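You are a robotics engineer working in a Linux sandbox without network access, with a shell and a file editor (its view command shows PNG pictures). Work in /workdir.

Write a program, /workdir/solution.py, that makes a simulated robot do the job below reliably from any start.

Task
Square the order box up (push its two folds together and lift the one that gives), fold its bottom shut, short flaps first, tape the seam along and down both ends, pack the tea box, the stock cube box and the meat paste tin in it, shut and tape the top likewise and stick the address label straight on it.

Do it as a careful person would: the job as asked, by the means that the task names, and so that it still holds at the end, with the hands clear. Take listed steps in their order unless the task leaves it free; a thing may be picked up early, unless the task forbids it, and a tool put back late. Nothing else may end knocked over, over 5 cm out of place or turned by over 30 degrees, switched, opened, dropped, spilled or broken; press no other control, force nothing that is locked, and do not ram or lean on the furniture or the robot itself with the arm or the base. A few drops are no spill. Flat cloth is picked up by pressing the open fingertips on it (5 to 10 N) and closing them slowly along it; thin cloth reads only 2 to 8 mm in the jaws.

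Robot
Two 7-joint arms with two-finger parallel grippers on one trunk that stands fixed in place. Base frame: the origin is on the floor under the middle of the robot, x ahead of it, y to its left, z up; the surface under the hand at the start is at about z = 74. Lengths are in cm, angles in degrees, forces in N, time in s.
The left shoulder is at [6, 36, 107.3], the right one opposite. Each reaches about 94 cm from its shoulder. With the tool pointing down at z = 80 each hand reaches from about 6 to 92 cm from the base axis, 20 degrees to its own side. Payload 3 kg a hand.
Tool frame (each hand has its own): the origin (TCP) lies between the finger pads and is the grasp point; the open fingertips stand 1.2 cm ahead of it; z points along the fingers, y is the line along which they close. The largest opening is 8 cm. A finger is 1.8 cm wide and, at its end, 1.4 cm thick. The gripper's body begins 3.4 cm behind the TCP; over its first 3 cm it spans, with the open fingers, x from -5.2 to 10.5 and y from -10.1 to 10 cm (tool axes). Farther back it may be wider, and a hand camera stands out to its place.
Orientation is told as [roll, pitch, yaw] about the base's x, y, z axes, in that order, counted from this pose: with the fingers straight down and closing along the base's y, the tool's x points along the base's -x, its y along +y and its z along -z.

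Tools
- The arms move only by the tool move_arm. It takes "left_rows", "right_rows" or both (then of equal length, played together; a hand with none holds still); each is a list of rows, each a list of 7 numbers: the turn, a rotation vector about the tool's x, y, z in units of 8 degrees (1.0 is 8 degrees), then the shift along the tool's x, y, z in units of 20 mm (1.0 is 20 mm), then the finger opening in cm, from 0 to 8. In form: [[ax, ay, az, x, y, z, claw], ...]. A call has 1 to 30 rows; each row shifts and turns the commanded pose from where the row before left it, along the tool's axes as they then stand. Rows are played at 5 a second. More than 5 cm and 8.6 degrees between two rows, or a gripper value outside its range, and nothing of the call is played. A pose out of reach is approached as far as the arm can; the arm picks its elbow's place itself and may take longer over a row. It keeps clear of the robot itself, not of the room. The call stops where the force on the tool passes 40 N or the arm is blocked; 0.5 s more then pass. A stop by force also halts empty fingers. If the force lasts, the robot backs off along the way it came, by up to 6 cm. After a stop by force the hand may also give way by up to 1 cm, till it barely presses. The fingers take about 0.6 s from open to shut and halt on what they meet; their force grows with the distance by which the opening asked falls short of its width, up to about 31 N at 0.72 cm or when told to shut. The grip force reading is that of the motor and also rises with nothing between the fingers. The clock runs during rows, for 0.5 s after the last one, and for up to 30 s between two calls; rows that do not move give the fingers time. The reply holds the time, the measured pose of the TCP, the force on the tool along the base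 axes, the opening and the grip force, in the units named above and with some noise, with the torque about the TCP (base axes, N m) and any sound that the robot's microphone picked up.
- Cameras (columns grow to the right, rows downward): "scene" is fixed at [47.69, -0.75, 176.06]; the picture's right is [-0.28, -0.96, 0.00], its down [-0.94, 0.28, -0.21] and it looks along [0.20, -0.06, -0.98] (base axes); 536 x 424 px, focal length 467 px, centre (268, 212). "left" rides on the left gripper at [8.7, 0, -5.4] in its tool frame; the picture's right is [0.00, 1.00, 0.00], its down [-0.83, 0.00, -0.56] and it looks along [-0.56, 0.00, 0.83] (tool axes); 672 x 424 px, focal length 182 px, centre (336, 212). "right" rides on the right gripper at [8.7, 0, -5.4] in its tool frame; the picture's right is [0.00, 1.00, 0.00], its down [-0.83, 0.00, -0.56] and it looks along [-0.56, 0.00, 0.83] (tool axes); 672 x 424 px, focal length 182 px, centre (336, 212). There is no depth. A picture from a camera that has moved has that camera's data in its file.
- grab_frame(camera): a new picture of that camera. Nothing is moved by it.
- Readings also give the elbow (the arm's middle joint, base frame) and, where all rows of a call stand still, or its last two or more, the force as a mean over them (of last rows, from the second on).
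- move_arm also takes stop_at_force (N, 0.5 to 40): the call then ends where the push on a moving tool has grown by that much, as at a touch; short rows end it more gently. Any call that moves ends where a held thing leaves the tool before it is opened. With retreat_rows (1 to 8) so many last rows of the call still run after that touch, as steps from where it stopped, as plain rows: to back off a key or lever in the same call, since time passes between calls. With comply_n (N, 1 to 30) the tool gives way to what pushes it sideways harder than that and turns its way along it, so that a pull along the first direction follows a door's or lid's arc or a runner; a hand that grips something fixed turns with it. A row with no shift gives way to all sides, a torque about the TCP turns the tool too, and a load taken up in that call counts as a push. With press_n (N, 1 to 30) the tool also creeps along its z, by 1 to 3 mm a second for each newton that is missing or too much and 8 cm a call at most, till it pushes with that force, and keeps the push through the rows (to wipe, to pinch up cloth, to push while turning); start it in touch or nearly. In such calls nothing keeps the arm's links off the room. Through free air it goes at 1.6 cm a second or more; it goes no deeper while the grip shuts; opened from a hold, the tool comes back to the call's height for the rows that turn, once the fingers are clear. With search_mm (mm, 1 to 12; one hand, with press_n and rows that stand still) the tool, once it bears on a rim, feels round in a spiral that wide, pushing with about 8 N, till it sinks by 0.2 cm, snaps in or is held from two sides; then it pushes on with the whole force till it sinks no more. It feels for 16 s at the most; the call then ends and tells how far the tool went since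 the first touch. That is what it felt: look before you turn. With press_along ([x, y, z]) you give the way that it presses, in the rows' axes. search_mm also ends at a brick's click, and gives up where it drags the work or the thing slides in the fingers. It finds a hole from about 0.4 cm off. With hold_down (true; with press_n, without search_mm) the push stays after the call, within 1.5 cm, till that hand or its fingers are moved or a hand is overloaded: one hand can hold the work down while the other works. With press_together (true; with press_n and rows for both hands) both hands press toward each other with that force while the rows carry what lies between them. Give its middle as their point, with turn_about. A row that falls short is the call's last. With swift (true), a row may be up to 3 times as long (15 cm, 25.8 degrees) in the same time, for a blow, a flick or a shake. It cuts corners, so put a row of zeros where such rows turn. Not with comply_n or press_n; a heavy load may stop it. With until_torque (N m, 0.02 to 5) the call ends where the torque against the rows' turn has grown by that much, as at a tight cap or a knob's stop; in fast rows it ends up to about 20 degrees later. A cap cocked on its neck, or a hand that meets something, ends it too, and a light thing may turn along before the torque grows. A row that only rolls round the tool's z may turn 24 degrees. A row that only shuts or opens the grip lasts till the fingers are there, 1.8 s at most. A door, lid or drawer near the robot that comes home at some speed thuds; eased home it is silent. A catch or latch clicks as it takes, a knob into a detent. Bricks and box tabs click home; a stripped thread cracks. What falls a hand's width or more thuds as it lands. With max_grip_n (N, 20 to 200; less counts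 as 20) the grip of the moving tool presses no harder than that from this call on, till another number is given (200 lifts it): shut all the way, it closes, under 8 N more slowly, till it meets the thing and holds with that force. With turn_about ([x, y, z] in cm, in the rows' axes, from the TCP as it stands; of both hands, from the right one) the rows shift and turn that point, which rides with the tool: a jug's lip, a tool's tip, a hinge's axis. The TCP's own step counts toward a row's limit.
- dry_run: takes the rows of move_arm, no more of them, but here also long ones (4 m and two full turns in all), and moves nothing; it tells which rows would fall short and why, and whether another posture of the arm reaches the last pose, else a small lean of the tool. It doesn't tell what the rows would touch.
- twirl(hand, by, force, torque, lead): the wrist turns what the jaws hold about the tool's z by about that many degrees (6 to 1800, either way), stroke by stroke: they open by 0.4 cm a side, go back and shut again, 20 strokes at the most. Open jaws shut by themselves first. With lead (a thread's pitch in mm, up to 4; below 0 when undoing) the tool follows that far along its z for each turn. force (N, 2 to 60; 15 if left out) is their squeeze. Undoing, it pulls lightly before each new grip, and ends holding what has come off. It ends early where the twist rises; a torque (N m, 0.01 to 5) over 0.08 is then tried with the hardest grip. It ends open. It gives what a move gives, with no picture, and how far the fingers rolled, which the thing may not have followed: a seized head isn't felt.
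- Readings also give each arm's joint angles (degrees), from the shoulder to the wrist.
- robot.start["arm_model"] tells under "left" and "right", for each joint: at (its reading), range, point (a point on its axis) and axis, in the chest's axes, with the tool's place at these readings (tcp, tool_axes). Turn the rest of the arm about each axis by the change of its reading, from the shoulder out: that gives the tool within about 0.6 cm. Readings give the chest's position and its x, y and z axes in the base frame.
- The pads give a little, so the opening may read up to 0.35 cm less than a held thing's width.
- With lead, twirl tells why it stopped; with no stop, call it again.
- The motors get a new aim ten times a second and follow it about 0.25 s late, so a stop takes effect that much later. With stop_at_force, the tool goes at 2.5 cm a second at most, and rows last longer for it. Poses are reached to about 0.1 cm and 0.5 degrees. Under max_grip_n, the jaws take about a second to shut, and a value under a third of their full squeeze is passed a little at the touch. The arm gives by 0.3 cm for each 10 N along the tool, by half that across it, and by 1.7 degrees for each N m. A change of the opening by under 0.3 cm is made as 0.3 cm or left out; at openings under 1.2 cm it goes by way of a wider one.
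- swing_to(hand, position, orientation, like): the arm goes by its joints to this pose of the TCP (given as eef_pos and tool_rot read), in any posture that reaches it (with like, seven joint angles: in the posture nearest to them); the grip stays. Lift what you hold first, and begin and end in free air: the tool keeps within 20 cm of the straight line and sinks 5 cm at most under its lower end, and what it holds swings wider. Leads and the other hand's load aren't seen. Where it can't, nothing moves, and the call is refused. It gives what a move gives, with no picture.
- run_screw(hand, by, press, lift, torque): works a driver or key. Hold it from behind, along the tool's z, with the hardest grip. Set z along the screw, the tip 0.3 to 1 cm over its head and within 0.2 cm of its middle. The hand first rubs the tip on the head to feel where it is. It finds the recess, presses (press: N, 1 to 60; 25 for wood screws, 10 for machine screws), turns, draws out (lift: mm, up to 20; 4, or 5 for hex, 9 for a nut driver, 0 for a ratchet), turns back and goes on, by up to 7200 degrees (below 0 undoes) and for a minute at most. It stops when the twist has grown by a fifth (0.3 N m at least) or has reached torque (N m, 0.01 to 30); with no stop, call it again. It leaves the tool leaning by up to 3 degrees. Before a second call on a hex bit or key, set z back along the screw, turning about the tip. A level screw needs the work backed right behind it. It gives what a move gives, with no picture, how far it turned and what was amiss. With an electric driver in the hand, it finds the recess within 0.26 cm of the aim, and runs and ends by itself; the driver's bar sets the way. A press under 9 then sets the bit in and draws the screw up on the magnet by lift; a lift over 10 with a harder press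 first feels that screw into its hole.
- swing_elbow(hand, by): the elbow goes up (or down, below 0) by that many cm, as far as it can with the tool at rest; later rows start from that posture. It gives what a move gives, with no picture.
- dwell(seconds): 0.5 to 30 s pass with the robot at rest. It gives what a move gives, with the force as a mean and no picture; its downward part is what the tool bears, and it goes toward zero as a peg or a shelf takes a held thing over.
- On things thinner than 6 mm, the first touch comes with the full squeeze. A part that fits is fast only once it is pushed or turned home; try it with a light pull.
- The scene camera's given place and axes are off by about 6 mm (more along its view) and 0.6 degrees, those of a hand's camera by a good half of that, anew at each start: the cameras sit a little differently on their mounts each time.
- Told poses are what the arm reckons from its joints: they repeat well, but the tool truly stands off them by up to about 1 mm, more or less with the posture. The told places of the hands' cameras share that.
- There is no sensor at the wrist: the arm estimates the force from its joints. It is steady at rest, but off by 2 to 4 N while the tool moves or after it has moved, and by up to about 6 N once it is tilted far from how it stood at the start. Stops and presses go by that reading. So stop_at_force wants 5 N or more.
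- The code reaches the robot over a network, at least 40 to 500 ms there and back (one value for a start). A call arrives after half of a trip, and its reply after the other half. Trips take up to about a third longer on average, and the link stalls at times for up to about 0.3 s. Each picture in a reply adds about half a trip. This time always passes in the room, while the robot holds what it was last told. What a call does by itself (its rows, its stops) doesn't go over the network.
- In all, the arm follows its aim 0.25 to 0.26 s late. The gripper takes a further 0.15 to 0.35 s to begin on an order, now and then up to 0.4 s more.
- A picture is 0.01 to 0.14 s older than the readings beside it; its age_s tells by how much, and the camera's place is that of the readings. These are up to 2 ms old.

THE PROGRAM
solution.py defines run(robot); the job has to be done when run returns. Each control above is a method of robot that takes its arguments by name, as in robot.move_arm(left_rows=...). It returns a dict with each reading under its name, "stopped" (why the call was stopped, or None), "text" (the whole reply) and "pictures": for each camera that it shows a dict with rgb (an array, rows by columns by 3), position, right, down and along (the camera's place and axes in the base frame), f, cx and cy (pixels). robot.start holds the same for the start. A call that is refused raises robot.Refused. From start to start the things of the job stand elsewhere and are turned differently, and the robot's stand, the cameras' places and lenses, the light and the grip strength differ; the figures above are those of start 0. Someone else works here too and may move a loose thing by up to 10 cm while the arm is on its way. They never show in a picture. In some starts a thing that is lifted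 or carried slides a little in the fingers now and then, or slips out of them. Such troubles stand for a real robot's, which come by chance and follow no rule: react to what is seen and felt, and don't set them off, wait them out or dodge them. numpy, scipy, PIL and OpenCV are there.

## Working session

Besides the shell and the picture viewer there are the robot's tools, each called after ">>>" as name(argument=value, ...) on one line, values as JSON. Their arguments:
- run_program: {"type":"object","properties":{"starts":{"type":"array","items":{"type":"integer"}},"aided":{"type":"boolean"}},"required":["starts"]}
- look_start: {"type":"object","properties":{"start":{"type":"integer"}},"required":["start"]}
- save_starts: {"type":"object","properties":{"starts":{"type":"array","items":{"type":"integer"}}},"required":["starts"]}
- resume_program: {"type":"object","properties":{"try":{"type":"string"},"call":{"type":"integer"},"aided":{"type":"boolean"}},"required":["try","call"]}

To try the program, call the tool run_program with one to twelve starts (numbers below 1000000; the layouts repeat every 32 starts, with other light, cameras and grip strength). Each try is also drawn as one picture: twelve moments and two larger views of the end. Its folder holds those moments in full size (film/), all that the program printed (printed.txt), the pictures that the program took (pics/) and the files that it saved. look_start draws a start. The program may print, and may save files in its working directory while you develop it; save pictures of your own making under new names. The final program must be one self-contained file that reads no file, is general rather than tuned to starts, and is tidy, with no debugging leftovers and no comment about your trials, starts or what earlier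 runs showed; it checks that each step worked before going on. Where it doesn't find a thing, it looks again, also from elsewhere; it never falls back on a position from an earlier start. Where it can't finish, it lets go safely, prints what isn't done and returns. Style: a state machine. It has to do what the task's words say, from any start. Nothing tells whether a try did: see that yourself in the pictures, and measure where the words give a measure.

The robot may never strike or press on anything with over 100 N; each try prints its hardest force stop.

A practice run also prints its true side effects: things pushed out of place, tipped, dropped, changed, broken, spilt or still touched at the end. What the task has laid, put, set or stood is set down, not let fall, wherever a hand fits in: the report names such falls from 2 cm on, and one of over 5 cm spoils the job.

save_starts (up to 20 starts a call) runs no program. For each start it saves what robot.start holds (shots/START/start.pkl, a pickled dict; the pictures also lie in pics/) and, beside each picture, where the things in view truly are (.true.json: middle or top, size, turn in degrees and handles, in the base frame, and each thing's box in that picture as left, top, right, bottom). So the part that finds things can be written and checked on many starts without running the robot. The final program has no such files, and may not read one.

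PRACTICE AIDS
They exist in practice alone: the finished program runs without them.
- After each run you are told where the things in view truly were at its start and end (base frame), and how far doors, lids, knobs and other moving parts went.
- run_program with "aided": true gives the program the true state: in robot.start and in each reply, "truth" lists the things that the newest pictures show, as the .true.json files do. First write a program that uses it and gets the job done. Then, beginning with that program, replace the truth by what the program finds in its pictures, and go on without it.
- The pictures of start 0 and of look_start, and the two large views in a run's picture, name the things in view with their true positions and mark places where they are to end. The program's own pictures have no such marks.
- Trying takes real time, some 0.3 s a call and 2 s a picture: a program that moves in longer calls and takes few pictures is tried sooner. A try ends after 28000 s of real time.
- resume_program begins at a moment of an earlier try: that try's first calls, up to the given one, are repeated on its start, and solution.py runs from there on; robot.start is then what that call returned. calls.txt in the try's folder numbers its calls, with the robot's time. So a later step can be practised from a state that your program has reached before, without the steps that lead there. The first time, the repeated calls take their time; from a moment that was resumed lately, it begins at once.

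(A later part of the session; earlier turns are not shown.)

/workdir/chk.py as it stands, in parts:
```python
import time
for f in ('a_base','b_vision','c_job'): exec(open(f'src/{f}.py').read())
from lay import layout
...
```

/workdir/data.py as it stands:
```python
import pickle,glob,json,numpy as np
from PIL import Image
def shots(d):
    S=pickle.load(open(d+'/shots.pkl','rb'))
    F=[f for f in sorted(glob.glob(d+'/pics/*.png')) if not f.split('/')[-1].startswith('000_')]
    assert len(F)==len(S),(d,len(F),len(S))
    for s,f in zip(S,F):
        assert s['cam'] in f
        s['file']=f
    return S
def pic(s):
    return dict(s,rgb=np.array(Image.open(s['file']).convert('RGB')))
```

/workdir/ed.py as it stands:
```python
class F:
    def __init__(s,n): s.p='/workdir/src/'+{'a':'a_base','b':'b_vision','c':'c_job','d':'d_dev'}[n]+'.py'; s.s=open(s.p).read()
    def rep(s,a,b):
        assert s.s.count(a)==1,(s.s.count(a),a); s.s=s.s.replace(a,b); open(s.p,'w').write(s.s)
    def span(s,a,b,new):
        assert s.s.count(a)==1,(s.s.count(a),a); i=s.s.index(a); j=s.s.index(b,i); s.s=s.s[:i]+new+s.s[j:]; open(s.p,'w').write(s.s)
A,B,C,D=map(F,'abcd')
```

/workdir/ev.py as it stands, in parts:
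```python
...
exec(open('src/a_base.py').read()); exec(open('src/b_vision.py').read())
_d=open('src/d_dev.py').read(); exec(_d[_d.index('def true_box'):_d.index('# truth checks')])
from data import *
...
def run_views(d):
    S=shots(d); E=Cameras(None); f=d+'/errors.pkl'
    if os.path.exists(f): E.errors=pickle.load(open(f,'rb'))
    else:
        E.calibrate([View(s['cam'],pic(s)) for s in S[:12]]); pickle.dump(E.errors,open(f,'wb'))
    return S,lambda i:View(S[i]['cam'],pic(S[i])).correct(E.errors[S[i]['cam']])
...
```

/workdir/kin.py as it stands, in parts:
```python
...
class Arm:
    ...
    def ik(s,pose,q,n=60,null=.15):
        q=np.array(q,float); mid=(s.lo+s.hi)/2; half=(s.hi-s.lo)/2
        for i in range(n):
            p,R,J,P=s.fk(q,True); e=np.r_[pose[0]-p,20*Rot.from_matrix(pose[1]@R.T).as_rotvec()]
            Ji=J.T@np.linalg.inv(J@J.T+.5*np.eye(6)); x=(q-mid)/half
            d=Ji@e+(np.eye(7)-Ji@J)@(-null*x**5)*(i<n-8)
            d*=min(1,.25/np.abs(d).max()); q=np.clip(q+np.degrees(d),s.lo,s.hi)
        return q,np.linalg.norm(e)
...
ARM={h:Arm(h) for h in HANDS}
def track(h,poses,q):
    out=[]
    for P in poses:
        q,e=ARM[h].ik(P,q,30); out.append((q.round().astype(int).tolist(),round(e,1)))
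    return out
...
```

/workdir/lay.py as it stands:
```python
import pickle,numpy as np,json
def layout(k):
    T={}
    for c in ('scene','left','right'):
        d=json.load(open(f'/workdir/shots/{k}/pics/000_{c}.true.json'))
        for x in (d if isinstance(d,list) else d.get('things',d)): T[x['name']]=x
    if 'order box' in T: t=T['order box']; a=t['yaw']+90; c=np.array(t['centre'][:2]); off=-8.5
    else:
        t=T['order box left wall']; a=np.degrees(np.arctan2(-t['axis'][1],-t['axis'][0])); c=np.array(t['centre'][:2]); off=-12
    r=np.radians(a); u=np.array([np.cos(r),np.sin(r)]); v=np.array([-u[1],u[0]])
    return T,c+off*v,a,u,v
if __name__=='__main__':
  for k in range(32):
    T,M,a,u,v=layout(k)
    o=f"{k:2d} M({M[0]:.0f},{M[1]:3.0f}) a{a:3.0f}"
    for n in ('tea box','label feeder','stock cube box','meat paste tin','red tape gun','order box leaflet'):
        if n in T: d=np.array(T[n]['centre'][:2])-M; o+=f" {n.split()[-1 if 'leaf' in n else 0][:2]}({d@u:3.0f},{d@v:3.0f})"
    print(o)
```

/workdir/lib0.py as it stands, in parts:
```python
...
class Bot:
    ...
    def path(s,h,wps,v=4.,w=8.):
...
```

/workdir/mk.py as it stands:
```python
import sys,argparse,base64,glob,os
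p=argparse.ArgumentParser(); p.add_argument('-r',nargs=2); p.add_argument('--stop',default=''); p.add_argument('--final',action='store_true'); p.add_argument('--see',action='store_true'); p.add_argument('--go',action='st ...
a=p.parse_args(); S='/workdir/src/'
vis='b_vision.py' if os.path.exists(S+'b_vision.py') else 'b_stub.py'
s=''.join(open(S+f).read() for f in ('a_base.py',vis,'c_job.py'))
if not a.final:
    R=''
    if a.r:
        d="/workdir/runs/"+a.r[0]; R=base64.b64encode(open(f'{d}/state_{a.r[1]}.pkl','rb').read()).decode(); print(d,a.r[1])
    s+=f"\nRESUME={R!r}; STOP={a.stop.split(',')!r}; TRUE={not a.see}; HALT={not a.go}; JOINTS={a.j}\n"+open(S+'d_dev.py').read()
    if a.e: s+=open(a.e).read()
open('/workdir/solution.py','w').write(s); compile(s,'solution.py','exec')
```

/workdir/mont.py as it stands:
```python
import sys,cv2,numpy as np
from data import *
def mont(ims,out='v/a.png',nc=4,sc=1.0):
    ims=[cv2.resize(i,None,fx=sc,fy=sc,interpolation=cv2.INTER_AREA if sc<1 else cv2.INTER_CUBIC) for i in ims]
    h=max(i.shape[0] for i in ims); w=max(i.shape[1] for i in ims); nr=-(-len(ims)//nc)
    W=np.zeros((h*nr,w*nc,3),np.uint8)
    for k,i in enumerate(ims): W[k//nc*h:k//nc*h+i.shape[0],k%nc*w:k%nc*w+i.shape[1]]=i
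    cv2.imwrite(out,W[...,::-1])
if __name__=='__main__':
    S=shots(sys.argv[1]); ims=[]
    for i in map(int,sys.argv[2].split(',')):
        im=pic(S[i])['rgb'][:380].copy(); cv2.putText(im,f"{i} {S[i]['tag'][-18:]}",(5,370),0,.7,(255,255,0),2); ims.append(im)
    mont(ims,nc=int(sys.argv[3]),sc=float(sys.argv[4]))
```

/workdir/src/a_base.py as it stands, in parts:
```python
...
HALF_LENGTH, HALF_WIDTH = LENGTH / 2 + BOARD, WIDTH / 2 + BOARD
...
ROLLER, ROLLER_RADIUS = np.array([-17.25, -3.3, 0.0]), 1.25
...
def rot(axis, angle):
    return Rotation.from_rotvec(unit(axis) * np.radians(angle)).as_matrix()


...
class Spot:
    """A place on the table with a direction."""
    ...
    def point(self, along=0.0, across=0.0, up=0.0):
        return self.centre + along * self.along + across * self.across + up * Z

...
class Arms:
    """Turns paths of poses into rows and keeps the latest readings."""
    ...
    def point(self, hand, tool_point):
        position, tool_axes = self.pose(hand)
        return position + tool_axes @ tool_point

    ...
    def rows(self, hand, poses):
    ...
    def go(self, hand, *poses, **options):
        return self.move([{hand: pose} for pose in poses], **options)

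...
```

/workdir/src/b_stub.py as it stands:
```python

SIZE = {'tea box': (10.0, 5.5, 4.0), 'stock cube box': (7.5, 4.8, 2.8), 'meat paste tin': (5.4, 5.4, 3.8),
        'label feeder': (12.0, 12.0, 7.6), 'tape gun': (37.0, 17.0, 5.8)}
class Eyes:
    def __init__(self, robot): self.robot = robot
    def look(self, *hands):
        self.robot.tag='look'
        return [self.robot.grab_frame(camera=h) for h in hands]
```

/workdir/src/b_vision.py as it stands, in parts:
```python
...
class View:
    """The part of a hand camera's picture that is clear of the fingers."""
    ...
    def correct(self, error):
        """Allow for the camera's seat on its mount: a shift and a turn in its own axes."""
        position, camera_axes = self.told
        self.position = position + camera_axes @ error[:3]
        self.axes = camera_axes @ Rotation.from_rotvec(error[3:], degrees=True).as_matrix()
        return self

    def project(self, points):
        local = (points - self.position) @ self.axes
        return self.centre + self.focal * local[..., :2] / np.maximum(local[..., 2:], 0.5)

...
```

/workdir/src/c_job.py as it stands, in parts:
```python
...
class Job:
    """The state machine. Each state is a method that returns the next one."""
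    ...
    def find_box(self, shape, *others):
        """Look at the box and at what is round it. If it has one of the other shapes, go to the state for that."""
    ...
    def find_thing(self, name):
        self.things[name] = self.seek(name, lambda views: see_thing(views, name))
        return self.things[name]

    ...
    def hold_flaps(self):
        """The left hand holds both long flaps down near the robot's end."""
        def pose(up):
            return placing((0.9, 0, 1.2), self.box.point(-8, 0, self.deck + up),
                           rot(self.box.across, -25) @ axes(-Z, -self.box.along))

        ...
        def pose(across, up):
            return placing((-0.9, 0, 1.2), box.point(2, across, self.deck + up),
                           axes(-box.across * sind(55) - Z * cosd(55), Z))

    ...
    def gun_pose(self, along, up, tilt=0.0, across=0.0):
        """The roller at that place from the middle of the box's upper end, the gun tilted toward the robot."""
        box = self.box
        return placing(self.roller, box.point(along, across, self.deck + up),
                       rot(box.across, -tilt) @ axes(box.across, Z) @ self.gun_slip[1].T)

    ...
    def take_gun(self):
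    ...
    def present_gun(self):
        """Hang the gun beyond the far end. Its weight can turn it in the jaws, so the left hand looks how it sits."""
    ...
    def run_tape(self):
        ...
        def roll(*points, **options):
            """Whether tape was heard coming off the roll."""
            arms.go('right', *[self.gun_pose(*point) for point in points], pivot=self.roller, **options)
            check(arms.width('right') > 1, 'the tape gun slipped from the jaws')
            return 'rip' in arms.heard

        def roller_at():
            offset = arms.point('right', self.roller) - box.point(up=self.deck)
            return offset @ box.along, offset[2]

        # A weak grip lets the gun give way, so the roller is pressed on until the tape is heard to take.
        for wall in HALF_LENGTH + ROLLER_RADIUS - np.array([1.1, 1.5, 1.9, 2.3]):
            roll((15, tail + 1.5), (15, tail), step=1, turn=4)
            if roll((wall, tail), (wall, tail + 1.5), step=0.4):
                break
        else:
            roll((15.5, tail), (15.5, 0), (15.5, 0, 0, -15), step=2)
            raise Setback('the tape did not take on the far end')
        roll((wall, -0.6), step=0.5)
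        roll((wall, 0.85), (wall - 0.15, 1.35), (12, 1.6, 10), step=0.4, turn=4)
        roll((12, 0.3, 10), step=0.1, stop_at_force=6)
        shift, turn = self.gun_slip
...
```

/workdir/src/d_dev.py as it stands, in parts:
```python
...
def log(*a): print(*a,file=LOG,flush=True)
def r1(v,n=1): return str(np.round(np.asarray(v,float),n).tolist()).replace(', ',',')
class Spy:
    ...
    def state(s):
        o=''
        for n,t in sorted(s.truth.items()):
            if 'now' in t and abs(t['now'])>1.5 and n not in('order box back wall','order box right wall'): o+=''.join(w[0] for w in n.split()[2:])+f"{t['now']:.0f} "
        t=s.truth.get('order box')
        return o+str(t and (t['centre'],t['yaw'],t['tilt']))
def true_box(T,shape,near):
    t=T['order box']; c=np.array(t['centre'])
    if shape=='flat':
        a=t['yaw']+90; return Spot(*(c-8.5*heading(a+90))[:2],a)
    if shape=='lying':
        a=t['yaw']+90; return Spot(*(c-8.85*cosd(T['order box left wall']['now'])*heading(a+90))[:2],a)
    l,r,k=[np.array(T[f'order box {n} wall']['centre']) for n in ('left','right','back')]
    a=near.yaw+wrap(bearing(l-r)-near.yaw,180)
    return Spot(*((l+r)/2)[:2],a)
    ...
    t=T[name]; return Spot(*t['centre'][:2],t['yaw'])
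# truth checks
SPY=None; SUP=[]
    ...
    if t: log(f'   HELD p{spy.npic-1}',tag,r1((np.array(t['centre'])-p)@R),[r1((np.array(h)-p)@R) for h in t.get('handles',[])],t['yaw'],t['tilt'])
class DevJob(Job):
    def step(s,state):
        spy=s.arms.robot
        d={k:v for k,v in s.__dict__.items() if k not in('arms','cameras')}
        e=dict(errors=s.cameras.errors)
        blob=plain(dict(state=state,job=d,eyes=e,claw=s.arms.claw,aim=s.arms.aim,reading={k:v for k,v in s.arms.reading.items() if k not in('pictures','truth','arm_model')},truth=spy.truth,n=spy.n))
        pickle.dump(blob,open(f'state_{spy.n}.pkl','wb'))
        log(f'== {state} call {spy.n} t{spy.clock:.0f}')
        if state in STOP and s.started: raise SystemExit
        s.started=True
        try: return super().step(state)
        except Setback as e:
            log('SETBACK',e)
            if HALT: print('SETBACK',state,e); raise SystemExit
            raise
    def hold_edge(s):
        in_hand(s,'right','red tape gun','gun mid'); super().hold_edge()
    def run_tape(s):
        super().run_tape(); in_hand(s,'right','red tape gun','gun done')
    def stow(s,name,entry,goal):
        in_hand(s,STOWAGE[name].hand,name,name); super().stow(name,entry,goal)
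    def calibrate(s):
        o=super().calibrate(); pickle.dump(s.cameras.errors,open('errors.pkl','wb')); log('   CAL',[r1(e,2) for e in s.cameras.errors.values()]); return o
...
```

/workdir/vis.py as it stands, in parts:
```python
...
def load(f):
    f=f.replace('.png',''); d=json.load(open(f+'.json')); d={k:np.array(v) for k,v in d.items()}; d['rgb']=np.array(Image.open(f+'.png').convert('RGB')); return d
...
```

View /workdir/v/a.png

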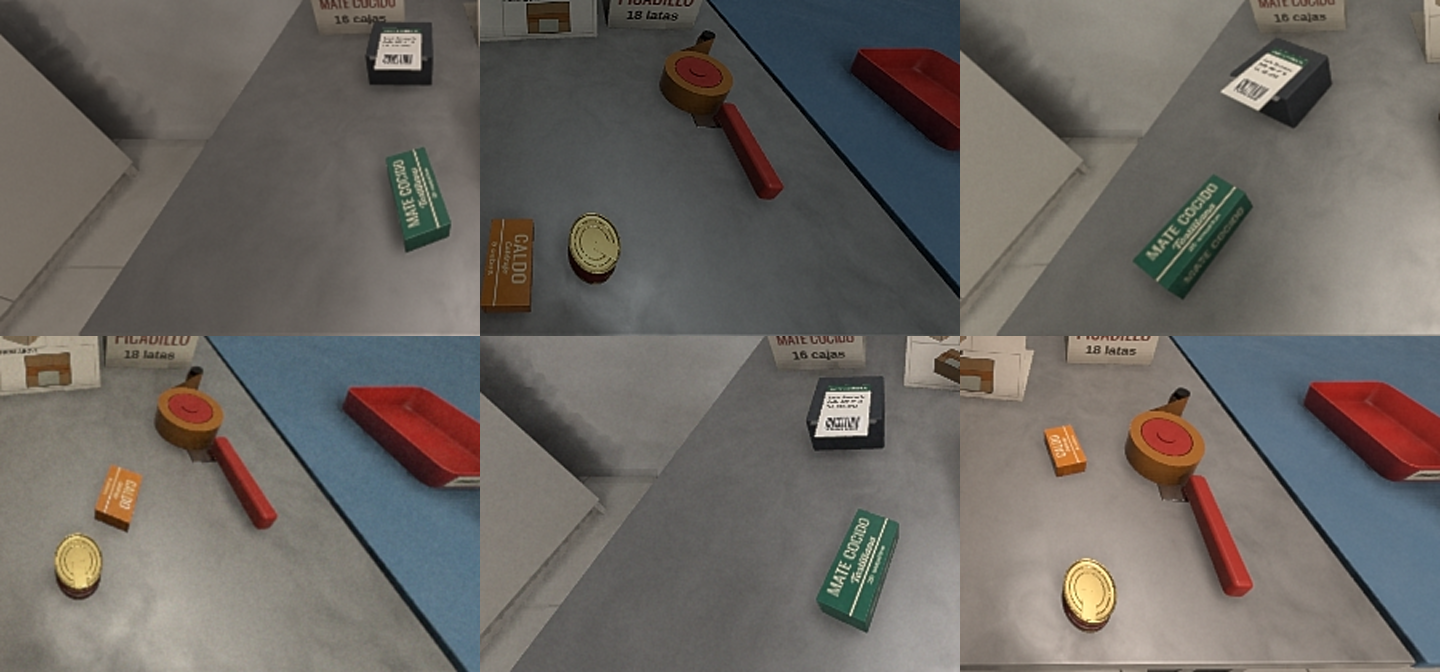

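```bash
cd /workdir; cat > wall.py <<'E'
# wall.py dir:idx[:n|f|t] ... : rectified near wall / far wall / top
import sys,cv2,pickle,numpy as np
from data import *
from mont import mont
for f in ('a_base','b_vision'): exec(open(f'src/{f}.py').read())
_d=open('src/d_dev.py').read(); exec(_d[_d.index('def true_box'):_d.index('# truth checks')])
ims=[]
for a in sys.argv[1:]:
    d,i,*w=a.split(':'); w=w[0] if w else 'n'; d='runs/'+d; S=shots(d); s=S[int(i)]; p=pic(s); v=View(s['cam'],p).correct(pickle.load(open(d+'/errors.pkl','rb'))[s['cam']])
    b=true_box(s['known'],'open',Spot(0,0,0)); deck=10.64 if s['known']['order box']['centre'][2]<82 else 18.87
    A,H=np.meshgrid(np.arange(10,-10,-.06),np.arange(deck+2,deck-12,-.06))
    if w=='t':
        A,H=np.meshgrid(np.arange(10,-10,-.08),np.arange(13,-13,-.08)); P=b.point(0,0,deck)+H[...,None]*b.along+A[...,None]*b.across
    else: P=b.point(HALF_LENGTH*(1 if w=='f' else -1))+A[...,None]*b.across+H[...,None]*Z
    px=v.project(P).astype(np.float32); im=cv2.remap(p['rgb'],px[...,0],px[...,1],cv2.INTER_CUBIC); im=np.clip(im*(130/np.median(im[...,0])),0,255).astype(np.uint8)
    if w!='t':
        for k in range(0,11): cv2.line(im,(0,int((2+k)/.06)),(14 if k%5==0 else 7,int((2+k)/.06)),(0,255,255),1)
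    cv2.putText(im,a[4:],(20,15),0,.5,(255,255,0),1); ims.append(im)
mont(ims,nc=min(4,len(ims)))
E
python wall.py 067_start16:62 067_start16:63 067_start6:58 067_start6:59 067_start4:51 067_start4:52 067_start4:91 067_start0:92
```

```text
(no output)
```

View /workdir/v/a.png

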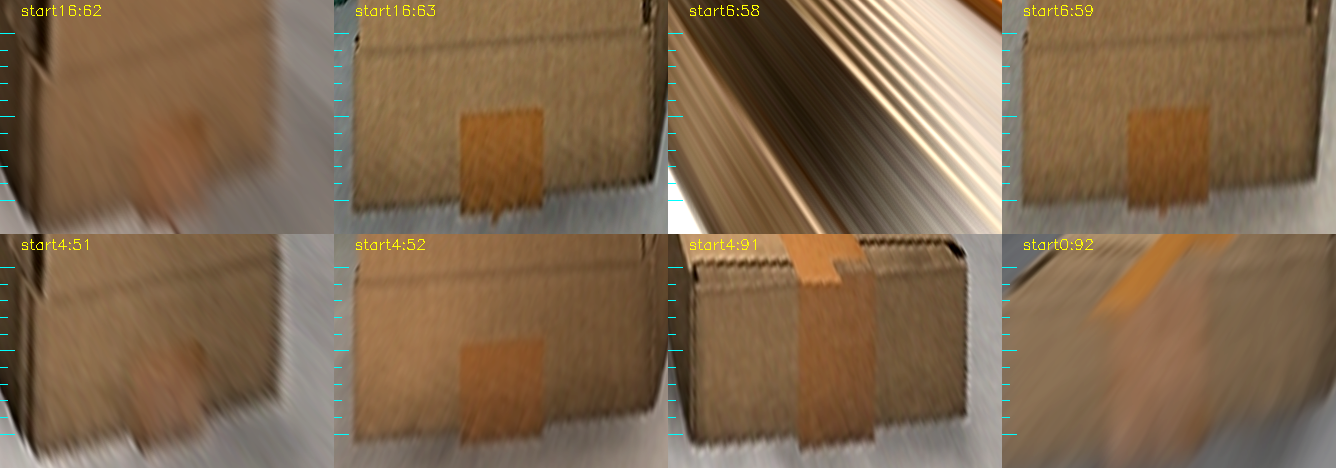

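```bash
cd /workdir; python - <<'E'
from ed import *
D.rep("class DevJob(Job):","""_move=Arms.move
def move(s,path,*a,**k):
    ok=_move(s,path,*a,**k)
    if not ok and not s.reading['stopped']:
        for h in path[-1]:
            miss=np.linalg.norm(s.pose(h)[0]-path[-1][h][0])
            if miss>1:
                t=s.robot.r.dry_run(**{h+'_rows':s.rows(h,[path[-1][h]])})['text']; s.robot.n+=1
                log(f'   SHORT {h} by {miss:.1f} q',np.round(s.reading[h+'_joint angles']).astype(int).tolist(),'elbow',r1(s.reading[h+'_elbow'],0),t[:300].replace('\\n',' | '))
    return ok
Arms.move=move
class DevJob(Job):""")
C.rep("""            if roll((wall, tail), (wall, tail + 1.5), step=0.4):""","""            if roll((wall, tail), (wall, tail + 1.5), step=1.3):""")
E
grep "^==" runs/067_start6/log.txt | head -20 | tr '\n' ';'; python - <<'E'
import pickle
S=pickle.load(open('/workdir/shots/2/start.pkl','rb')); print(S['arm_model']['right']['range'])
E
N=$(grep -m1 "== tape" runs/067_start6/log.txt | awk '{print $4}'); python mk.py -r 067_start6 $N --stop inspect_tape,turn_upright
```

```text
== calibrate call 0 t0;== survey call 18 t15;== square call 36 t27;== stand_on_end call 52 t62;== fold_short_flaps call 67 t92;== fold_long_flaps call 81 t120;== tape call 100 t159;== tape call 142 t240;== inspect_tape call 198 t343;== turn_upright call 203 t346;== pack call 222 t391;== pack call 243 t430;== pack call 264 t465;== fold_short_flaps call 286 t502;== fold_long_flaps call 310 t546;== fold_short_flaps call 329 t575;== fold_long_flaps call 353 t616;== fold_short_flaps call 372 t647;== fold_long_flaps call 396 t688;== fold_short_flaps call 415 t720;[[-164.0, 164.0], [-99.0, 99.0], [-164.0, 164.0], [6.0, 174.0], [-164.0, 164.0], [-33.0, 179.0], [-209.0, 119.0]]
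/workdir/runs/067_start6 100
```

>>> resume_program(try="067_start6", call=100, aided=true)

```text
start 6: the program ran to its end; ended at 262 s after 54 calls; force stops 0; side effects: none; picture: runs/068_start6/film.png
truly, at the start (base frame, cm): tea box middle [52.8, 44.2, 76.0], turned -25.0 degrees; order box inside top [59.4, 9.5, 82.8], turned -94.0 degrees; stock cube box middle [62.1, -28.2, 75.4], turned 156.0 degrees; meat paste tin middle [53.3, -22.1, 75.9], turned -85.0 degrees; address label middle [72.5, 41.3, 81.5], turned -117.0 degrees; order box back top flap middle [71.9, -8.4, 75.2], turned to 0.0 degrees (shut 90.0, open 0.0); order box back wall middle [62.6, -7.7, 75.2], turned to 178.0 degrees (shut 90.0, open 0.0); order box right top flap middle [71.3, -11.9, 74.5], turned to -0.0 degrees (shut 90.0, open 0.0); order box right wall middle [62.3, -11.3, 74.5], turned to 2.0 degrees (shut 90.0, open 0.0); order box back bottom flap middle [53.2, -7.0, 75.2], turned to 0.0 degrees (shut 90.0, open 0.0); order box right bottom flap middle [53.3, -10.6, 74.5], turned to -0.0 degrees (shut 90.0, open 0.0); order box left bottom flap middle [55.1, 13.4, 74.9], turned to 0.0 degrees (shut 90.0, open 0.0); order box leaflet middle [94.9, -5.9, 87.3], turned -84.0 degrees; order box left wall middle [64.1, 12.7, 74.9], turned to 2.0 degrees (shut 90.0, open 0.0); order box front bottom flap middle [54.5, 9.9, 74.2], turned to 0.0 degrees (shut 90.0, open 0.0); label feeder middle [74.8, 40.1, 77.7], turned -117.0 degrees
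truly, at the end (base frame, cm): order box middle [60.5, -7.7, 87.6], turned -10.0 degrees; tea box middle [52.8, 44.2, 76.0], turned -25.0 degrees; order box inside top [62.1, 0.8, 92.1], turned -10.0 degrees; stock cube box middle [62.1, -28.2, 75.4], turned 156.0 degrees; meat paste tin middle [53.3, -22.1, 75.9], turned -85.0 degrees; address label middle [72.5, 41.3, 81.5], turned -117.0 degrees; order box back bottom flap middle [63.5, 5.0, 92.7], turned to 90.3 degrees (shut 90.0, open 0.0); order box right bottom flap middle [70.2, -0.6, 91.9], turned to 95.2 degrees (shut 90.0, open 0.0); order box back wall middle [64.3, 9.2, 87.6], turned to 92.3 degrees (shut 90.0, open 0.0); order box front bottom flap middle [61.3, -3.5, 92.7], turned to 90.2 degrees (shut 90.0, open 0.0); order box left bottom flap middle [54.6, 2.0, 92.2], turned to 91.0 degrees (shut 90.0, open 0.0); order box right wall middle [74.4, -1.5, 87.6], turned to 87.7 degrees (shut 90.0, open 0.0); red tape gun middle [71.2, -43.5, 76.9], turned 4.0 degrees; order box left wall middle [50.4, 3.0, 87.6], turned to 87.7 degrees (shut 90.0, open 0.0); order box right top flap middle [74.4, -1.5, 78.7], turned to -0.0 degrees (shut 90.0, open 0.0); order box left top flap middle [50.4, 3.0, 78.7], turned to 0.0 degrees (shut 90.0, open 0.0)
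truly, parts that move: order box back top flap turns from 90 (shut) to 0 (open) degrees: 0 at the start, -0.4 to 0.8 on the way, 0.6 at the end; order box back wall turns from 90 (shut) to 0 (open) degrees: 178 at the start, 47.7 to 178 on the way, 92.3 at the end; order box right top flap turns from 90 (shut) to 0 (open) degrees: -0 at the start, -0 to -0 on the way, -0 at the end; order box right wall turns from 90 (shut) to 0 (open) degrees: 2 at the start, 2 to 132.3 on the way, 87.7 at the end; order box back bottom flap turns from 90 (shut) to 0 (open) degrees: 0 at the start, -1.5 to 90.4 on the way, 90.3 at the end; order box right bottom flap turns from 90 (shut) to 0 (open) degrees: -0 at the start, -0 to 166.2 on the way, 95.2 at the end; order box left bottom flap turns from 90 (shut) to 0 (open) degrees: 0 at the start, 0 to 157.8 on the way, 91 at the end; order box left wall turns from 90 (shut) to 0 (open) degrees: 2 at the start, 2 to 132.3 on the way, 87.7 at the end
```

```bash
cd /workdir; cut -c1-380 runs/068_start6/log.txt | sed -n 20,80p | grep -v "^[0-9]* t[0-9]* l\["
```

```text
126 t198 r[80.2,-2.3,30.2] F[0,3,-2] w2.20 g22  
127 t200 r[77.8,-1.9,31.7] F[2,0,-2] w2.25 g21  heard: rip
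128 t202 r[77.8,-1.8,35.7] F[3,1,-2] w2.25 g22  
129 t204 r[74.2,-1.1,38.1] F[0,2,-2] w2.20 g23  
130 t206 r[74.3,-1.0,37.9] F[-2,3,3] w2.20 g22 TOUCH heard: rip
131 t210 r[65.5,0.8,37.6] F[0,2,6] w2.20 g22  heard: rip
   HELD p7 gun mid [-3.3,1.7,-0.1] ['[6.0,-0.0,-0.1]'] -13.0 89
138 t225 r[49.8,4.2,37.6] F[0,2,6] w2.20 g22  heard: rip, rip, rip, rip
139 t228 r[34.5,7.4,26.5] F[-1,2,3] w2.20 g22  heard: rip
140 t231 r[32.7,7.7,24.8] F[-2,1,-2] w2.20 g22  
141 t232 r[33.0,7.7,24.8] F[-4,3,0] w2.20 g22  heard: rip
142 t235 r[33.4,7.5,19.7] F[-7,5,0] w2.21 g22  heard: rip
143 t238 r[39.5,6.1,27.3] F[-3,3,-2] w2.24 g22  
144 t239 r[40.8,5.9,28.2] F[-3,2,-1] w2.24 g22  heard: snap
145 t240 r[35.9,6.9,28.2] F[0,3,-3] w2.24 g22  
146 t244 r[40.0,-18.5,36.8] F[-1,3,-2] w2.20 g22  
   HELD p8 gun done [-3.4,1.7,-0.1] ['[6.0,-0.0,-0.1]'] -17.0 89
148 t251 r[67.8,-43.8,22.1] F[0,1,-4] w2.20 g22  
149 t252 r[68.5,-45.4,21.3] F[-1,0,-2] w2.20 g22  
150 t254 r[68.1,-45.4,5.9] F[-1,0,-1] w2.20 g22  
151 t257 r[68.2,-45.4,2.9] F[0,0,2] w2.20 g22  
152 t259 r[68.1,-45.4,2.9] F[-1,0,0] w5.00  
153 t260 r[68.3,-45.4,23.8] F[0,2,0] w5.00  
== inspect_tape call 154 t262
END bbf90 fbf90 ftf2 lbf91 lw88 rbf95 ([60.5, -7.7, 87.6], -10.0, 90)
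```

```bash
cd /workdir; sed -n 8,19p runs/068_start6/log.txt | cut -c1-150;  sed -n 98,107p runs/067_start6/log.txt | cut -c1-150; grep "^==" runs/067_start16/log.txt | head -9 | tr '\n' ';'; python mk.py -r 067_start6 142 --stop inspect_tape,turn_upright -j
```

```text
   THING p4 tape gun [68.5,-45.3,4.3] [1.0] err[0.1,0.1,0.3] ([71.5, -43.5, 76.9], 4.0, 0)
109 t170 r[66.4,-45.3,14.9] F[0,-1,3] w7.99  
   THING p5 tape gun [68.4,-45.3,4.4] [0.96] err[0.0,0.1,0.4] ([71.5, -43.5, 76.9], 4.0, 0)
111 t171 r[68.4,-45.3,8.9] F[-1,1,2] w5.00  
112 t174 r[68.5,-45.3,2.9] F[-1,0,1] w5.00  
113 t176 r[68.5,-45.3,2.9] F[-2,1,1] w2.20 g22  
114 t178 r[68.3,-45.3,20.8] F[-2,0,-3] w2.20 g22  
115 t185 r[76.8,-18.4,33.7] F[0,3,-4] w2.20 g22  
116 t187 r[82.0,-2.7,34.3] F[-3,2,-3] w2.20 g22  
117 t188 r[81.8,-2.6,34.2] F[-3,1,-2] w2.20 g22  
118 t189 l[57.3,6.4,47.9] F[0,2,-4] w7.99  
   SLIP p6 ('[-0.1,0.0,-0.0]', np.float64(1.1)) [0.78] true [0.0,0.0,-0.1] 0.5
   THING p41 tape gun [68.4,-45.4,4.2] [0.96] err[-0.0,0.1,0.2] ([71.5, -43.5, 76.9], 4.0, 0)
111 t172 r[68.3,-45.4,8.9] F[0,1,1] w5.00  
112 t174 r[68.4,-45.4,2.9] F[-1,1,1] w5.00  
113 t177 r[68.4,-45.4,2.9] F[-2,2,3] w2.20 g22  
114 t179 r[68.3,-45.4,20.7] F[-1,0,-4] w2.20 g22  
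115 t185 r[76.7,-18.4,33.9] F[-3,3,-4] w2.20 g22  
116 t187 r[81.8,-2.8,34.5] F[0,1,-2] w2.20 g22  
117 t188 r[81.8,-2.6,34.1] F[-2,3,-3] w2.20 g22  
118 t190 l[57.3,6.4,47.9] F[0,0,-3] w7.99  
   SLIP p42 ('[-0.1,0.0,0.1]', np.float64(19.2)) [0.8] true [-0.2,0.0,0.0] 18.0
== calibrate call 0 t0;== survey call 18 t15;== square call 36 t28;== square call 51 t57;== stand_on_end call 66 t95;== fold_short_flaps call 80 t126;== fold_long_flaps call 94 t156;== tape call 114 t197;== tape call 156 t282;/workdir/runs/067_start6 142
```

>>> resume_program(try="067_start6", call=142, aided=false)

```text
start 6: the program ran to its end; ended at 310 s after 39 calls; force stops 0; side effects: order box back bottom is still touched; order box front bottom is still touched; picture: runs/069_start6/film.png
truly, at the start (base frame, cm): tea box middle [52.8, 44.2, 76.0], turned -25.0 degrees; order box inside top [59.4, 9.5, 82.8], turned -94.0 degrees; stock cube box middle [62.1, -28.2, 75.4], turned 156.0 degrees; meat paste tin middle [53.3, -22.1, 75.9], turned -85.0 degrees; address label middle [72.5, 41.3, 81.5], turned -117.0 degrees; order box back top flap middle [71.9, -8.4, 75.2], turned to 0.0 degrees (shut 90.0, open 0.0); order box back wall middle [62.6, -7.7, 75.2], turned to 178.0 degrees (shut 90.0, open 0.0); order box right top flap middle [71.3, -11.9, 74.5], turned to -0.0 degrees (shut 90.0, open 0.0); order box right wall middle [62.3, -11.3, 74.5], turned to 2.0 degrees (shut 90.0, open 0.0); order box back bottom flap middle [53.2, -7.0, 75.2], turned to 0.0 degrees (shut 90.0, open 0.0); order box right bottom flap middle [53.3, -10.6, 74.5], turned to -0.0 degrees (shut 90.0, open 0.0); order box left bottom flap middle [55.1, 13.4, 74.9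], turned to 0.0 degrees (shut 90.0, open 0.0); order box leaflet middle [94.9, -5.9, 87.3], turned -84.0 degrees; order box left wall middle [64.1, 12.7, 74.9], turned to 2.0 degrees (shut 90.0, open 0.0); order box front bottom flap middle [54.5, 9.9, 74.2], turned to 0.0 degrees (shut 90.0, open 0.0); label feeder middle [74.8, 40.1, 77.7], turned -117.0 degrees
truly, at the end (base frame, cm): order box middle [60.0, -7.5, 87.6], turned -12.0 degrees; tea box middle [52.8, 44.2, 76.0], turned -25.0 degrees; order box inside top [61.8, 1.0, 92.1], turned -12.0 degrees; stock cube box middle [62.1, -28.2, 75.4], turned 156.0 degrees; meat paste tin middle [53.3, -22.1, 75.9], turned -85.0 degrees; address label middle [72.5, 41.3, 81.5], turned -117.0 degrees; order box left bottom flap middle [54.4, 2.4, 92.2], turned to 91.4 degrees (shut 90.0, open 0.0); order box left wall middle [50.2, 3.4, 87.6], turned to 87.7 degrees (shut 90.0, open 0.0); order box front bottom flap middle [60.9, -3.3, 93.0], turned to 85.8 degrees (shut 90.0, open 0.0); order box back bottom flap middle [63.3, 5.2, 93.0], turned to 86.0 degrees (shut 90.0, open 0.0); order box right bottom flap middle [69.9, -0.5, 91.9], turned to 95.2 degrees (shut 90.0, open 0.0); order box left top flap middle [50.2, 3.4, 78.7], turned to 0.0 degrees (shut 90.0, open 0.0); order box front top flap middle [60.1, -7.4, 78.3], turned to 1.6 degrees (shut 90.0, open 0.0); order box right wall middle [74.1, -1.5, 87.6], turned to 87.7 degrees (shut 90.0, open 0.0); red tape gun middle [72.0, -43.5, 76.9], turned 4.0 degrees; order box right top flap middle [74.1, -1.6, 78.7], turned to -0.0 degrees (shut 90.0, open 0.0)
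truly, parts that move: order box back top flap turns from 90 (shut) to 0 (open) degrees: 0 at the start, -0.4 to 0.9 on the way, 0.9 at the end; order box back wall turns from 90 (shut) to 0 (open) degrees: 178 at the start, 92.3 to 178 on the way, 92.3 at the end; order box right top flap turns from 90 (shut) to 0 (open) degrees: -0 at the start, -0 to -0 on the way, -0 at the end; order box right wall turns from 90 (shut) to 0 (open) degrees: 2 at the start, 2 to 87.7 on the way, 87.7 at the end; order box back bottom flap turns from 90 (shut) to 0 (open) degrees: 0 at the start, 0 to 90.4 on the way, 86 at the end; order box right bottom flap turns from 90 (shut) to 0 (open) degrees: -0 at the start, -0 to 95.2 on the way, 95.2 at the end; order box left bottom flap turns from 90 (shut) to 0 (open) degrees: 0 at the start, 0 to 91.4 on the way, 91.4 at the end; order box left wall turns from 90 (shut) to 0 (open) degrees: 2 at the start, 2 to 87.7 on the way, 87.7 at the end
SETBACK tape the tape did not take on the far end
```

```bash
cd /workdir; cut -c1-200 runs/069_start6/log.txt | sed -n 14,45p
```

```text
156 t259 r[68.8,-45.3,20.9] F[-2,1,-3] w2.20 g22[-0.1,0.4,4.3] q[-3,23,-6,106,3,52,-14]  
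157 t266 r[76.4,-19.0,33.6] F[0,2,-2] w2.20 g22[108.7,89.5,6.0] q[-7,32,6,96,94,79,51]  
158 t268 r[81.8,-3.5,34.1] F[-1,2,-3] w2.20 g22[110.4,89.5,7.6] q[5,45,11,75,97,64,57]  
159 t268 r[81.6,-3.1,34.2] F[-1,2,0] w2.20 g22[131.2,89.8,28.4] q[5,44,12,75,97,64,57]  
160 t271 l[57.4,6.4,47.9] F[0,-1,-4] w7.99[-0.2,-44.8,-12.2] q[3,-15,26,128,-16,23,31]  
   SLIP p6 ('[-0.2,0.0,-0.2]', np.float64(0.2)) [0.78] true [-31.2,0.0,-39.8] 89.8
162 t272 l[54.7,2.7,30.4] F[2,-2,-2] w7.99[0.1,-25.1,-12.5] q[4,1,31,130,-21,28,39]  
163 t275 l[54.8,2.7,20.5] F[-1,-1,9] w7.90[0.0,-25.4,-12.4] q[8,12,24,131,-45,18,59]  
164 t276 l[54.8,2.7,20.3] F[1,1,11] w7.87[-0.1,-25.4,-12.4] q[9,13,24,131,-45,18,59]  
165 t277 l[54.8,2.6,20.3] F[0,0,17] w7.87[0.0,-25.5,-12.4] q[9,13,24,131,-46,18,60]  
166 t277 l[54.8,2.6,20.3] F[0,1,19] w7.87[0.0,-25.5,-12.4] q[9,13,24,131,-46,18,60]  
167 t279 r[80.2,-2.6,30.3] F[0,2,-2] w2.20 g22[-40.6,89.7,-143.0] q[5,45,12,79,98,64,53]  
168 t280 r[77.8,-2.2,31.8] F[2,3,-3] w2.25 g22[65.8,88.9,-36.7] q[4,40,14,86,99,63,50]  
169 t282 r[80.1,-2.6,30.3] F[-3,2,-1] w2.20 g22[-34.1,89.7,-136.4] q[6,45,11,79,99,64,53]  
170 t283 r[77.4,-2.1,31.8] F[2,0,-2] w2.30 g22[71.1,89.0,-31.4] q[5,39,12,87,100,64,50]  
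171 t285 r[80.1,-2.7,30.3] F[-1,3,-1] w2.20 g22[-35.9,89.7,-138.3] q[5,45,11,79,98,64,53]  
172 t287 r[77.0,-2.1,31.8] F[2,0,-2] w2.32 g22[71.4,88.8,-31.2] q[5,38,13,88,100,63,49]  
173 t288 r[80.1,-2.6,30.3] F[-1,1,-2] w2.20 g22[-28.1,89.7,-130.5] q[5,45,12,79,98,64,53]  
174 t290 r[76.6,-1.9,31.8] F[3,-1,-2] w2.38 g22[67.7,88.9,-34.9] q[4,38,14,89,100,63,48]  
175 t294 r[77.4,-17.3,36.4] F[-3,3,-2] w2.20 g22[-29.4,89.6,-132.0] q[-6,31,8,93,94,77,56]  
176 t300 r[67.8,-44.4,21.2] F[-1,2,-3] w2.20 g22[3.3,3.1,0.8] q[-4,22,-5,106,6,56,-13]  
177 t301 r[68.2,-45.2,20.8] F[-1,2,-3] w2.20 g22[0.0,-0.1,4.4] q[-3,22,-6,108,3,50,-15]  
178 t303 r[68.2,-45.5,5.8] F[-2,0,1] w2.20 g22[-0.1,-0.7,4.4] q[-3,37,-6,109,7,34,-18]  
179 t306 r[68.3,-45.5,3.1] F[-2,-1,-1] w2.20 g22[0.0,-1.0,3.9] q[-3,40,-6,108,7,31,-18] TOUCH 
180 t307 r[68.2,-45.4,3.0] F[-1,-1,2] w5.00[-0.2,-0.3,3.9] q[-3,41,-6,108,7,32,-17]  
181 t310 r[68.3,-45.4,23.9] F[0,1,2] w5.00[-0.2,-0.3,3.9] q[-1,19,-8,107,3,54,-14]  
SETBACK the tape did not take on the far end
END bbf54 fbf53 lbf91 lw88 rbf95 ([60.1, -7.4, 87.6], -12.0, 90)
```

```bash
cd /workdir; cat > e.py <<'E'
def experiment(job,spy):
    arms=job.arms
    job.find_thing('tape gun'); job.find_box('long flaps ajar')
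    job.take_gun(); job.present_gun(); job.hold_flaps(); tail=-6.1
    def roll(*points, **options):
        arms.go('right', *[job.gun_pose(*point) for point in points], pivot=job.roller, **options); return 'rip' in arms.heard
    wall=HALF_LENGTH+ROLLER_RADIUS-1.1
    roll((15, tail + 1.5), (15, tail), step=1, turn=4)
    roll((wall,tail),step=0.4)
    for up in (0.5,1,1.5,2,2.5,3,4,5,5.5): log('up',up); roll((wall,tail+up),step=.4)
E
python mk.py -r 067_start6 142 -e e.py
```

```text
/workdir/runs/067_start6 142
```

>>> resume_program(try="067_start6", call=142, aided=false)

```text
start 6: the program ran to its end; ended at 287 s after 34 calls; force stops 0; side effects: order box back bottom is still touched; order box front bottom is still touched; order gun is still touched; picture: runs/070_start6/film.png
truly, at the start (base frame, cm): tea box middle [52.8, 44.2, 76.0], turned -25.0 degrees; order box inside top [59.4, 9.5, 82.8], turned -94.0 degrees; stock cube box middle [62.1, -28.2, 75.4], turned 156.0 degrees; meat paste tin middle [53.3, -22.1, 75.9], turned -85.0 degrees; address label middle [72.5, 41.3, 81.5], turned -117.0 degrees; order box back top flap middle [71.9, -8.4, 75.2], turned to 0.0 degrees (shut 90.0, open 0.0); order box back wall middle [62.6, -7.7, 75.2], turned to 178.0 degrees (shut 90.0, open 0.0); order box right top flap middle [71.3, -11.9, 74.5], turned to -0.0 degrees (shut 90.0, open 0.0); order box right wall middle [62.3, -11.3, 74.5], turned to 2.0 degrees (shut 90.0, open 0.0); order box back bottom flap middle [53.2, -7.0, 75.2], turned to 0.0 degrees (shut 90.0, open 0.0); order box right bottom flap middle [53.3, -10.6, 74.5], turned to -0.0 degrees (shut 90.0, open 0.0); order box left bottom flap middle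 [55.1, 13.4, 74.9], turned to 0.0 degrees (shut 90.0, open 0.0); order box leaflet middle [94.9, -5.9, 87.3], turned -84.0 degrees; order box left wall middle [64.1, 12.7, 74.9], turned to 2.0 degrees (shut 90.0, open 0.0); order box front bottom flap middle [54.5, 9.9, 74.2], turned to 0.0 degrees (shut 90.0, open 0.0); label feeder middle [74.8, 40.1, 77.7], turned -117.0 degrees
truly, at the end (base frame, cm): order box middle [60.0, -7.5, 87.6], turned -12.0 degrees; tea box middle [52.8, 44.2, 76.0], turned -25.0 degrees; order box inside top [61.8, 1.0, 92.1], turned -12.0 degrees; stock cube box middle [62.1, -28.2, 75.4], turned 156.0 degrees; meat paste tin middle [53.3, -22.1, 75.9], turned -85.0 degrees; address label middle [72.5, 41.3, 81.5], turned -117.0 degrees; order box left bottom flap middle [54.4, 2.4, 92.2], turned to 91.1 degrees (shut 90.0, open 0.0); red tape gun middle [79.5, -3.1, 106.5], turned -38.0 degrees; order box left wall middle [50.2, 3.5, 87.6], turned to 87.7 degrees (shut 90.0, open 0.0); order box front bottom flap middle [60.9, -3.2, 92.7], turned to 90.3 degrees (shut 90.0, open 0.0); order box back bottom flap middle [63.3, 5.2, 92.7], turned to 90.4 degrees (shut 90.0, open 0.0); order box right bottom flap middle [69.9, -0.5, 91.9], turned to 95.2 degrees (shut 90.0, open 0.0); order box left top flap middle [50.2, 3.5, 78.7], turned to 0.0 degrees (shut 90.0, open 0.0); order box front top flap middle [60.1, -7.4, 78.3], turned to 1.4 degrees (shut 90.0, open 0.0); order box right wall middle [74.1, -1.5, 87.6], turned to 87.7 degrees (shut 90.0, open 0.0); order box right top flap middle [74.1, -1.5, 78.7], turned to -0.0 degrees (shut 90.0, open 0.0)
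truly, parts that move: order box back top flap turns from 90 (shut) to 0 (open) degrees: 0 at the start, 0 to 0.9 on the way, 0.9 at the end; order box back wall turns from 90 (shut) to 0 (open) degrees: 178 at the start, 92.3 to 178 on the way, 92.3 at the end; order box right top flap turns from 90 (shut) to 0 (open) degrees: -0 at the start, -0 to -0 on the way, -0 at the end; order box right wall turns from 90 (shut) to 0 (open) degrees: 2 at the start, 2 to 87.7 on the way, 87.7 at the end; order box back bottom flap turns from 90 (shut) to 0 (open) degrees: 0 at the start, 0 to 90.4 on the way, 90.4 at the end; order box right bottom flap turns from 90 (shut) to 0 (open) degrees: -0 at the start, -0 to 95.2 on the way, 95.2 at the end; order box left bottom flap turns from 90 (shut) to 0 (open) degrees: 0 at the start, 0 to 91.4 on the way, 91.1 at the end; order box left wall turns from 90 (shut) to 0 (open) degrees: 2 at the start, 2 to 87.7 on the way, 87.7 at the end
```

```bash
cd /workdir; d=$(ls -d runs/*_start6 | tail -1); grep SLIP $d/log.txt; tail -22 $d/log.txt | cut -c1-150 | paste - - 
```

```text
   SLIP p6 ('[-0.1,0.0,0.1]', np.float64(18.8)) [0.77] true [-31.3,0.0,-39.7] 88.7
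165 t274 l[54.9,2.6,20.3] F[-3,2,19] w7.88  	166 t276 r[80.0,-3.0,30.4] F[-1,2,-4] w2.20 g22  
167 t278 r[77.8,-2.5,30.5] F[3,0,-3] w2.23 g22  	up 0.5
168 t279 r[77.7,-2.5,30.9] F[4,0,-2] w2.23 g22  	up 1
169 t280 r[77.7,-2.5,31.4] F[3,0,-4] w2.23 g23  	up 1.5
170 t281 r[77.7,-2.5,32.0] F[3,-1,-3] w2.24 g22  heard: rip	up 2
171 t282 r[77.7,-2.4,32.4] F[0,0,-3] w2.24 g22  	up 2.5
172 t283 r[77.7,-2.5,33.0] F[2,0,-4] w2.24 g22  	up 3
173 t284 r[77.8,-2.4,33.5] F[2,1,-2] w2.24 g22  	up 4
174 t285 r[77.7,-2.4,34.5] F[1,2,-2] w2.24 g21  heard: rip	up 5
175 t286 r[77.7,-2.5,35.5] F[1,-1,-1] w2.24 g22  	up 5.5
176 t287 r[77.7,-2.5,35.9] F[2,2,-3] w2.24 g22  	END bbf54 fbf53 lbf91 lw88 rbf95 ([60.1, -7.4, 87.6], -12.0, 90)
```

```bash
cd /workdir; cat > k7.py <<'E'
import kin
from kin import track
for f in ('a_base','b_vision','c_job'): exec(open(f'src/{f}.py').read())
j=Job.__new__(Job)
for up in (False,True):
 for box in (Spot(62.3,1.1,-12.8),Spot(63.4,-9.6,-12.6),Spot(60,-16,-12)):
  for sl in (0,18.5):
    j.upright=up; j.box=box; j.gun_slip=(np.zeros(3),rot(Y,sl)); L=1.03
    pts=[(12.5,-6.1),(12.5,0),(6,L,20),(-3,L,20),(-10,L,20),(-11,L,40),(-11.5,L,60),(-12.2,L,78),(-14,-6.1,78),(-14,-6.1,41),(-19,-6.1,41)]
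    T=track('right',[j.gun_pose(*p) for p in pts],[5,45,11,79,98,64,53])
    print(up,box.y,sl,*[T[k] for k in (4,6,7,8)])
E
python k7.py 2>&1 | sed 's/np.float64//g; s/, /,/g'
```

```text
False 1.1 0 ([-4,-3,35,137,125,61,17],(0.0)) ([6,-9,38,152,142,64,-34],(0.0)) ([8,-3,40,155,147,67,-62],(0.0)) ([1,15,45,153,146,71,-78],(0.0))
False 1.1 18.5 ([18,-7,20,134,116,37,29],(0.0)) ([14,-14,38,149,163,41,-41],(0.0)) ([17,-7,40,155,164,56,-72],(5.0)) ([-8,14,62,156,164,68,-90],(4.9))
False -9.6 0 ([-8,-9,23,144,113,73,21],(0.0)) ([4,-18,23,162,126,74,-28],(0.0)) ([8,-13,23,166,132,76,-56],(0.0)) ([6,4,24,165,132,81,-71],(0.0))
False -9.6 18.5 ([11,-15,12,143,105,49,33],(0.0)) ([19,-25,21,162,146,48,-31],(0.0)) ([24,-19,20,169,160,60,-63],(0.0)) ([25,-3,18,170,163,74,-74],(0.0))
False -16 0 ([-9,-17,15,153,105,81,23],(0.0)) ([4,-29,12,173,115,79,-25],(0.0)) ([12,-24,7,174,119,79,-54],(3.1)) ([12,-3,6,174,120,86,-71],(0.9))
False -16 18.5 ([6,-24,8,152,98,57,34],(0.0)) ([25,-40,8,174,134,47,-26],(0.3)) ([38,-36,-4,174,149,54,-64],(8.1)) ([50,-15,-19,174,151,73,-77],(8.5))
True 1.1 0 ([-11,10,42,137,125,62,4],(0.0)) ([-9,10,50,150,140,67,-51],(0.0)) ([-12,23,53,151,141,67,-83],(0.0)) ([-13,45,50,146,134,65,-100],(0.0))
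True 1.1 18.5 ([12,2,26,135,125,40,14],(0.0)) ([17,1,33,150,164,53,-55],(0.9)) ([-1,16,53,154,164,69,-89],(3.4)) ([-18,54,57,150,156,70,-120],(0.0))
True -9.6 0 ([-13,3,29,144,113,74,9],(0.0)) ([-8,0,33,160,126,78,-44],(0.0)) ([-10,10,36,162,127,79,-73],(0.0)) ([-14,31,36,157,122,76,-89],(0.0))
True -9.6 18.5 ([6,-5,17,144,113,51,19],(0.0)) ([15,-10,22,163,150,59,-45],(0.0)) ([14,2,25,167,159,75,-75],(0.0)) ([-5,26,37,163,151,83,-94],(0.0))
True -16 0 ([-14,-4,20,153,106,82,10],(0.0)) ([-7,-8,21,170,115,85,-43],(0.0)) ([-8,3,23,171,117,86,-73],(0.0)) ([-12,25,23,165,112,84,-90],(0.0))
True -16 18.5 ([3,-14,10,154,105,58,20],(0.0)) ([20,-21,8,174,140,62,-43],(1.1)) ([25,-7,5,174,149,80,-74],(5.3)) ([8,19,16,174,144,93,-90],(0.0))
```

```bash
cd /workdir; cat > k7.py <<'E'
import kin
from kin import ARM
for f in ('a_base','b_vision','c_job'): exec(open(f'src/{f}.py').read())
j=Job.__new__(Job); A=ARM['right']
def marg(box,sl,up,T):
    j.upright=up; j.box=box; j.gun_slip=(np.zeros(3),rot(Y,sl)); L=1.03
    pts=[(16.5,-2),(12.5,-6.1),(6,L,20),(-10,L,20),(-11,L,40),(-11.5,L,60),(-12.2,L,T),(-14,-0.9,T),(-14,-6.1,T),(-14,-6.1,41),(-19,-6.1,41),(-19,0,41)]
    q=[5,45,11,79,98,64,53]; m=99
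    for p in pts:
        q,e=A.ik(j.gun_pose(*p),q,14,null=.05); k=np.minimum(q-A.lo,A.hi-q); v=k.min()-3*e
        if v<m: m=v; w=k.argmin()+1
    return f'{m:4.0f}q{w}'
for T in (78,68):
 for sl in (0,18.5):
  print('tilt',T,'slip',sl)
  for x in (60,64):
   for yaw in (-12,-24):
    print('  x',x,'yaw',yaw,*[marg(Spot(x,y,yaw),sl,False,T) for y in (-22,-16,-10,-4,2,8)])
E
time python k7.py 2>&1; python chk.py | awk '{for(i=1;i<=NF;i++) if($i ~ /^bench/) printf "%s:%s%s ", $1,$i,$(i+1)}' | sed 's/bench//g'
```

```text
tilt 78 slip 0
  x 60 yaw -12  -24q4  -17q4    0q4    8q4   11q5    7q5
  x 60 yaw -24  -23q4   -0q4   -0q5   -7q5  -11q5  -15q5
  x 64 yaw -12   -1q4    2q4    6q4   13q4   17q5   13q5
  x 64 yaw -24   -0q4    6q4    7q5    1q5   -4q5   -9q5
tilt 78 slip 18.5
  x 60 yaw -12 -122q4  -40q4   -9q4  -17q5  -23q5  -28q5
  x 60 yaw -24  -32q4  -31q4  -39q5  -44q5  -48q5  -52q5
  x 64 yaw -12  -33q4  -14q4    2q5   -7q5  -15q5  -20q5
  x 64 yaw -24  -10q4  -20q5  -29q5  -35q5  -41q5  -45q5
tilt 68 slip 0
  x 60 yaw -12  -21q4  -14q4    1q4    8q4   13q5    9q5
  x 60 yaw -24  -20q4    1q4    3q5   -4q5   -9q5  -13q5
  x 64 yaw -12    1q4    3q4    7q4   14q4   19q5   14q5
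  x 64 yaw -24    1q4    6q4    9q5    3q5   -2q5   -7q5
tilt 68 slip 18.5
  x 60 yaw -12 -128q2  -27q4   -1q5  -11q5  -17q5  -22q5
  x 60 yaw -24  -22q4  -24q5  -34q5  -39q5  -42q5  -47q5
  x 64 yaw -12  -23q4   -5q4    6q4   -2q5   -9q5  -15q5
  x 64 yaw -24   -1q4  -14q5  -23q5  -30q5  -36q5  -41q5
0:[62,-10] 1:[62,-5] 2:[62,-6] 3:[62,-12] 4:[62,-14] 5:[62,-8] 6:[62,2] 7:[62,-13] 8:[62,-15] 9:[62,-3] 10:[62,-8] 11:[62,-8] 12:[62,-14] 13:[62,-3] 14:[62,2] 15:[62,-8] 16:[63,-10] 17:[62,-13] 18:[62,-8] 19:[62,-8] 20:[62,-12] 21:[62,-5] 22:[62,-8] 23:[62,-21] 24:[62,-5] 25:[62,-14] 26:[62,-5] 27:[62,-8] 28:[62,-8] 29:[62,-11] 30:[62,-9] 31:[62,-8] 
real	0m4.263s
user	0m3.997s
sys	0m0.069s
```

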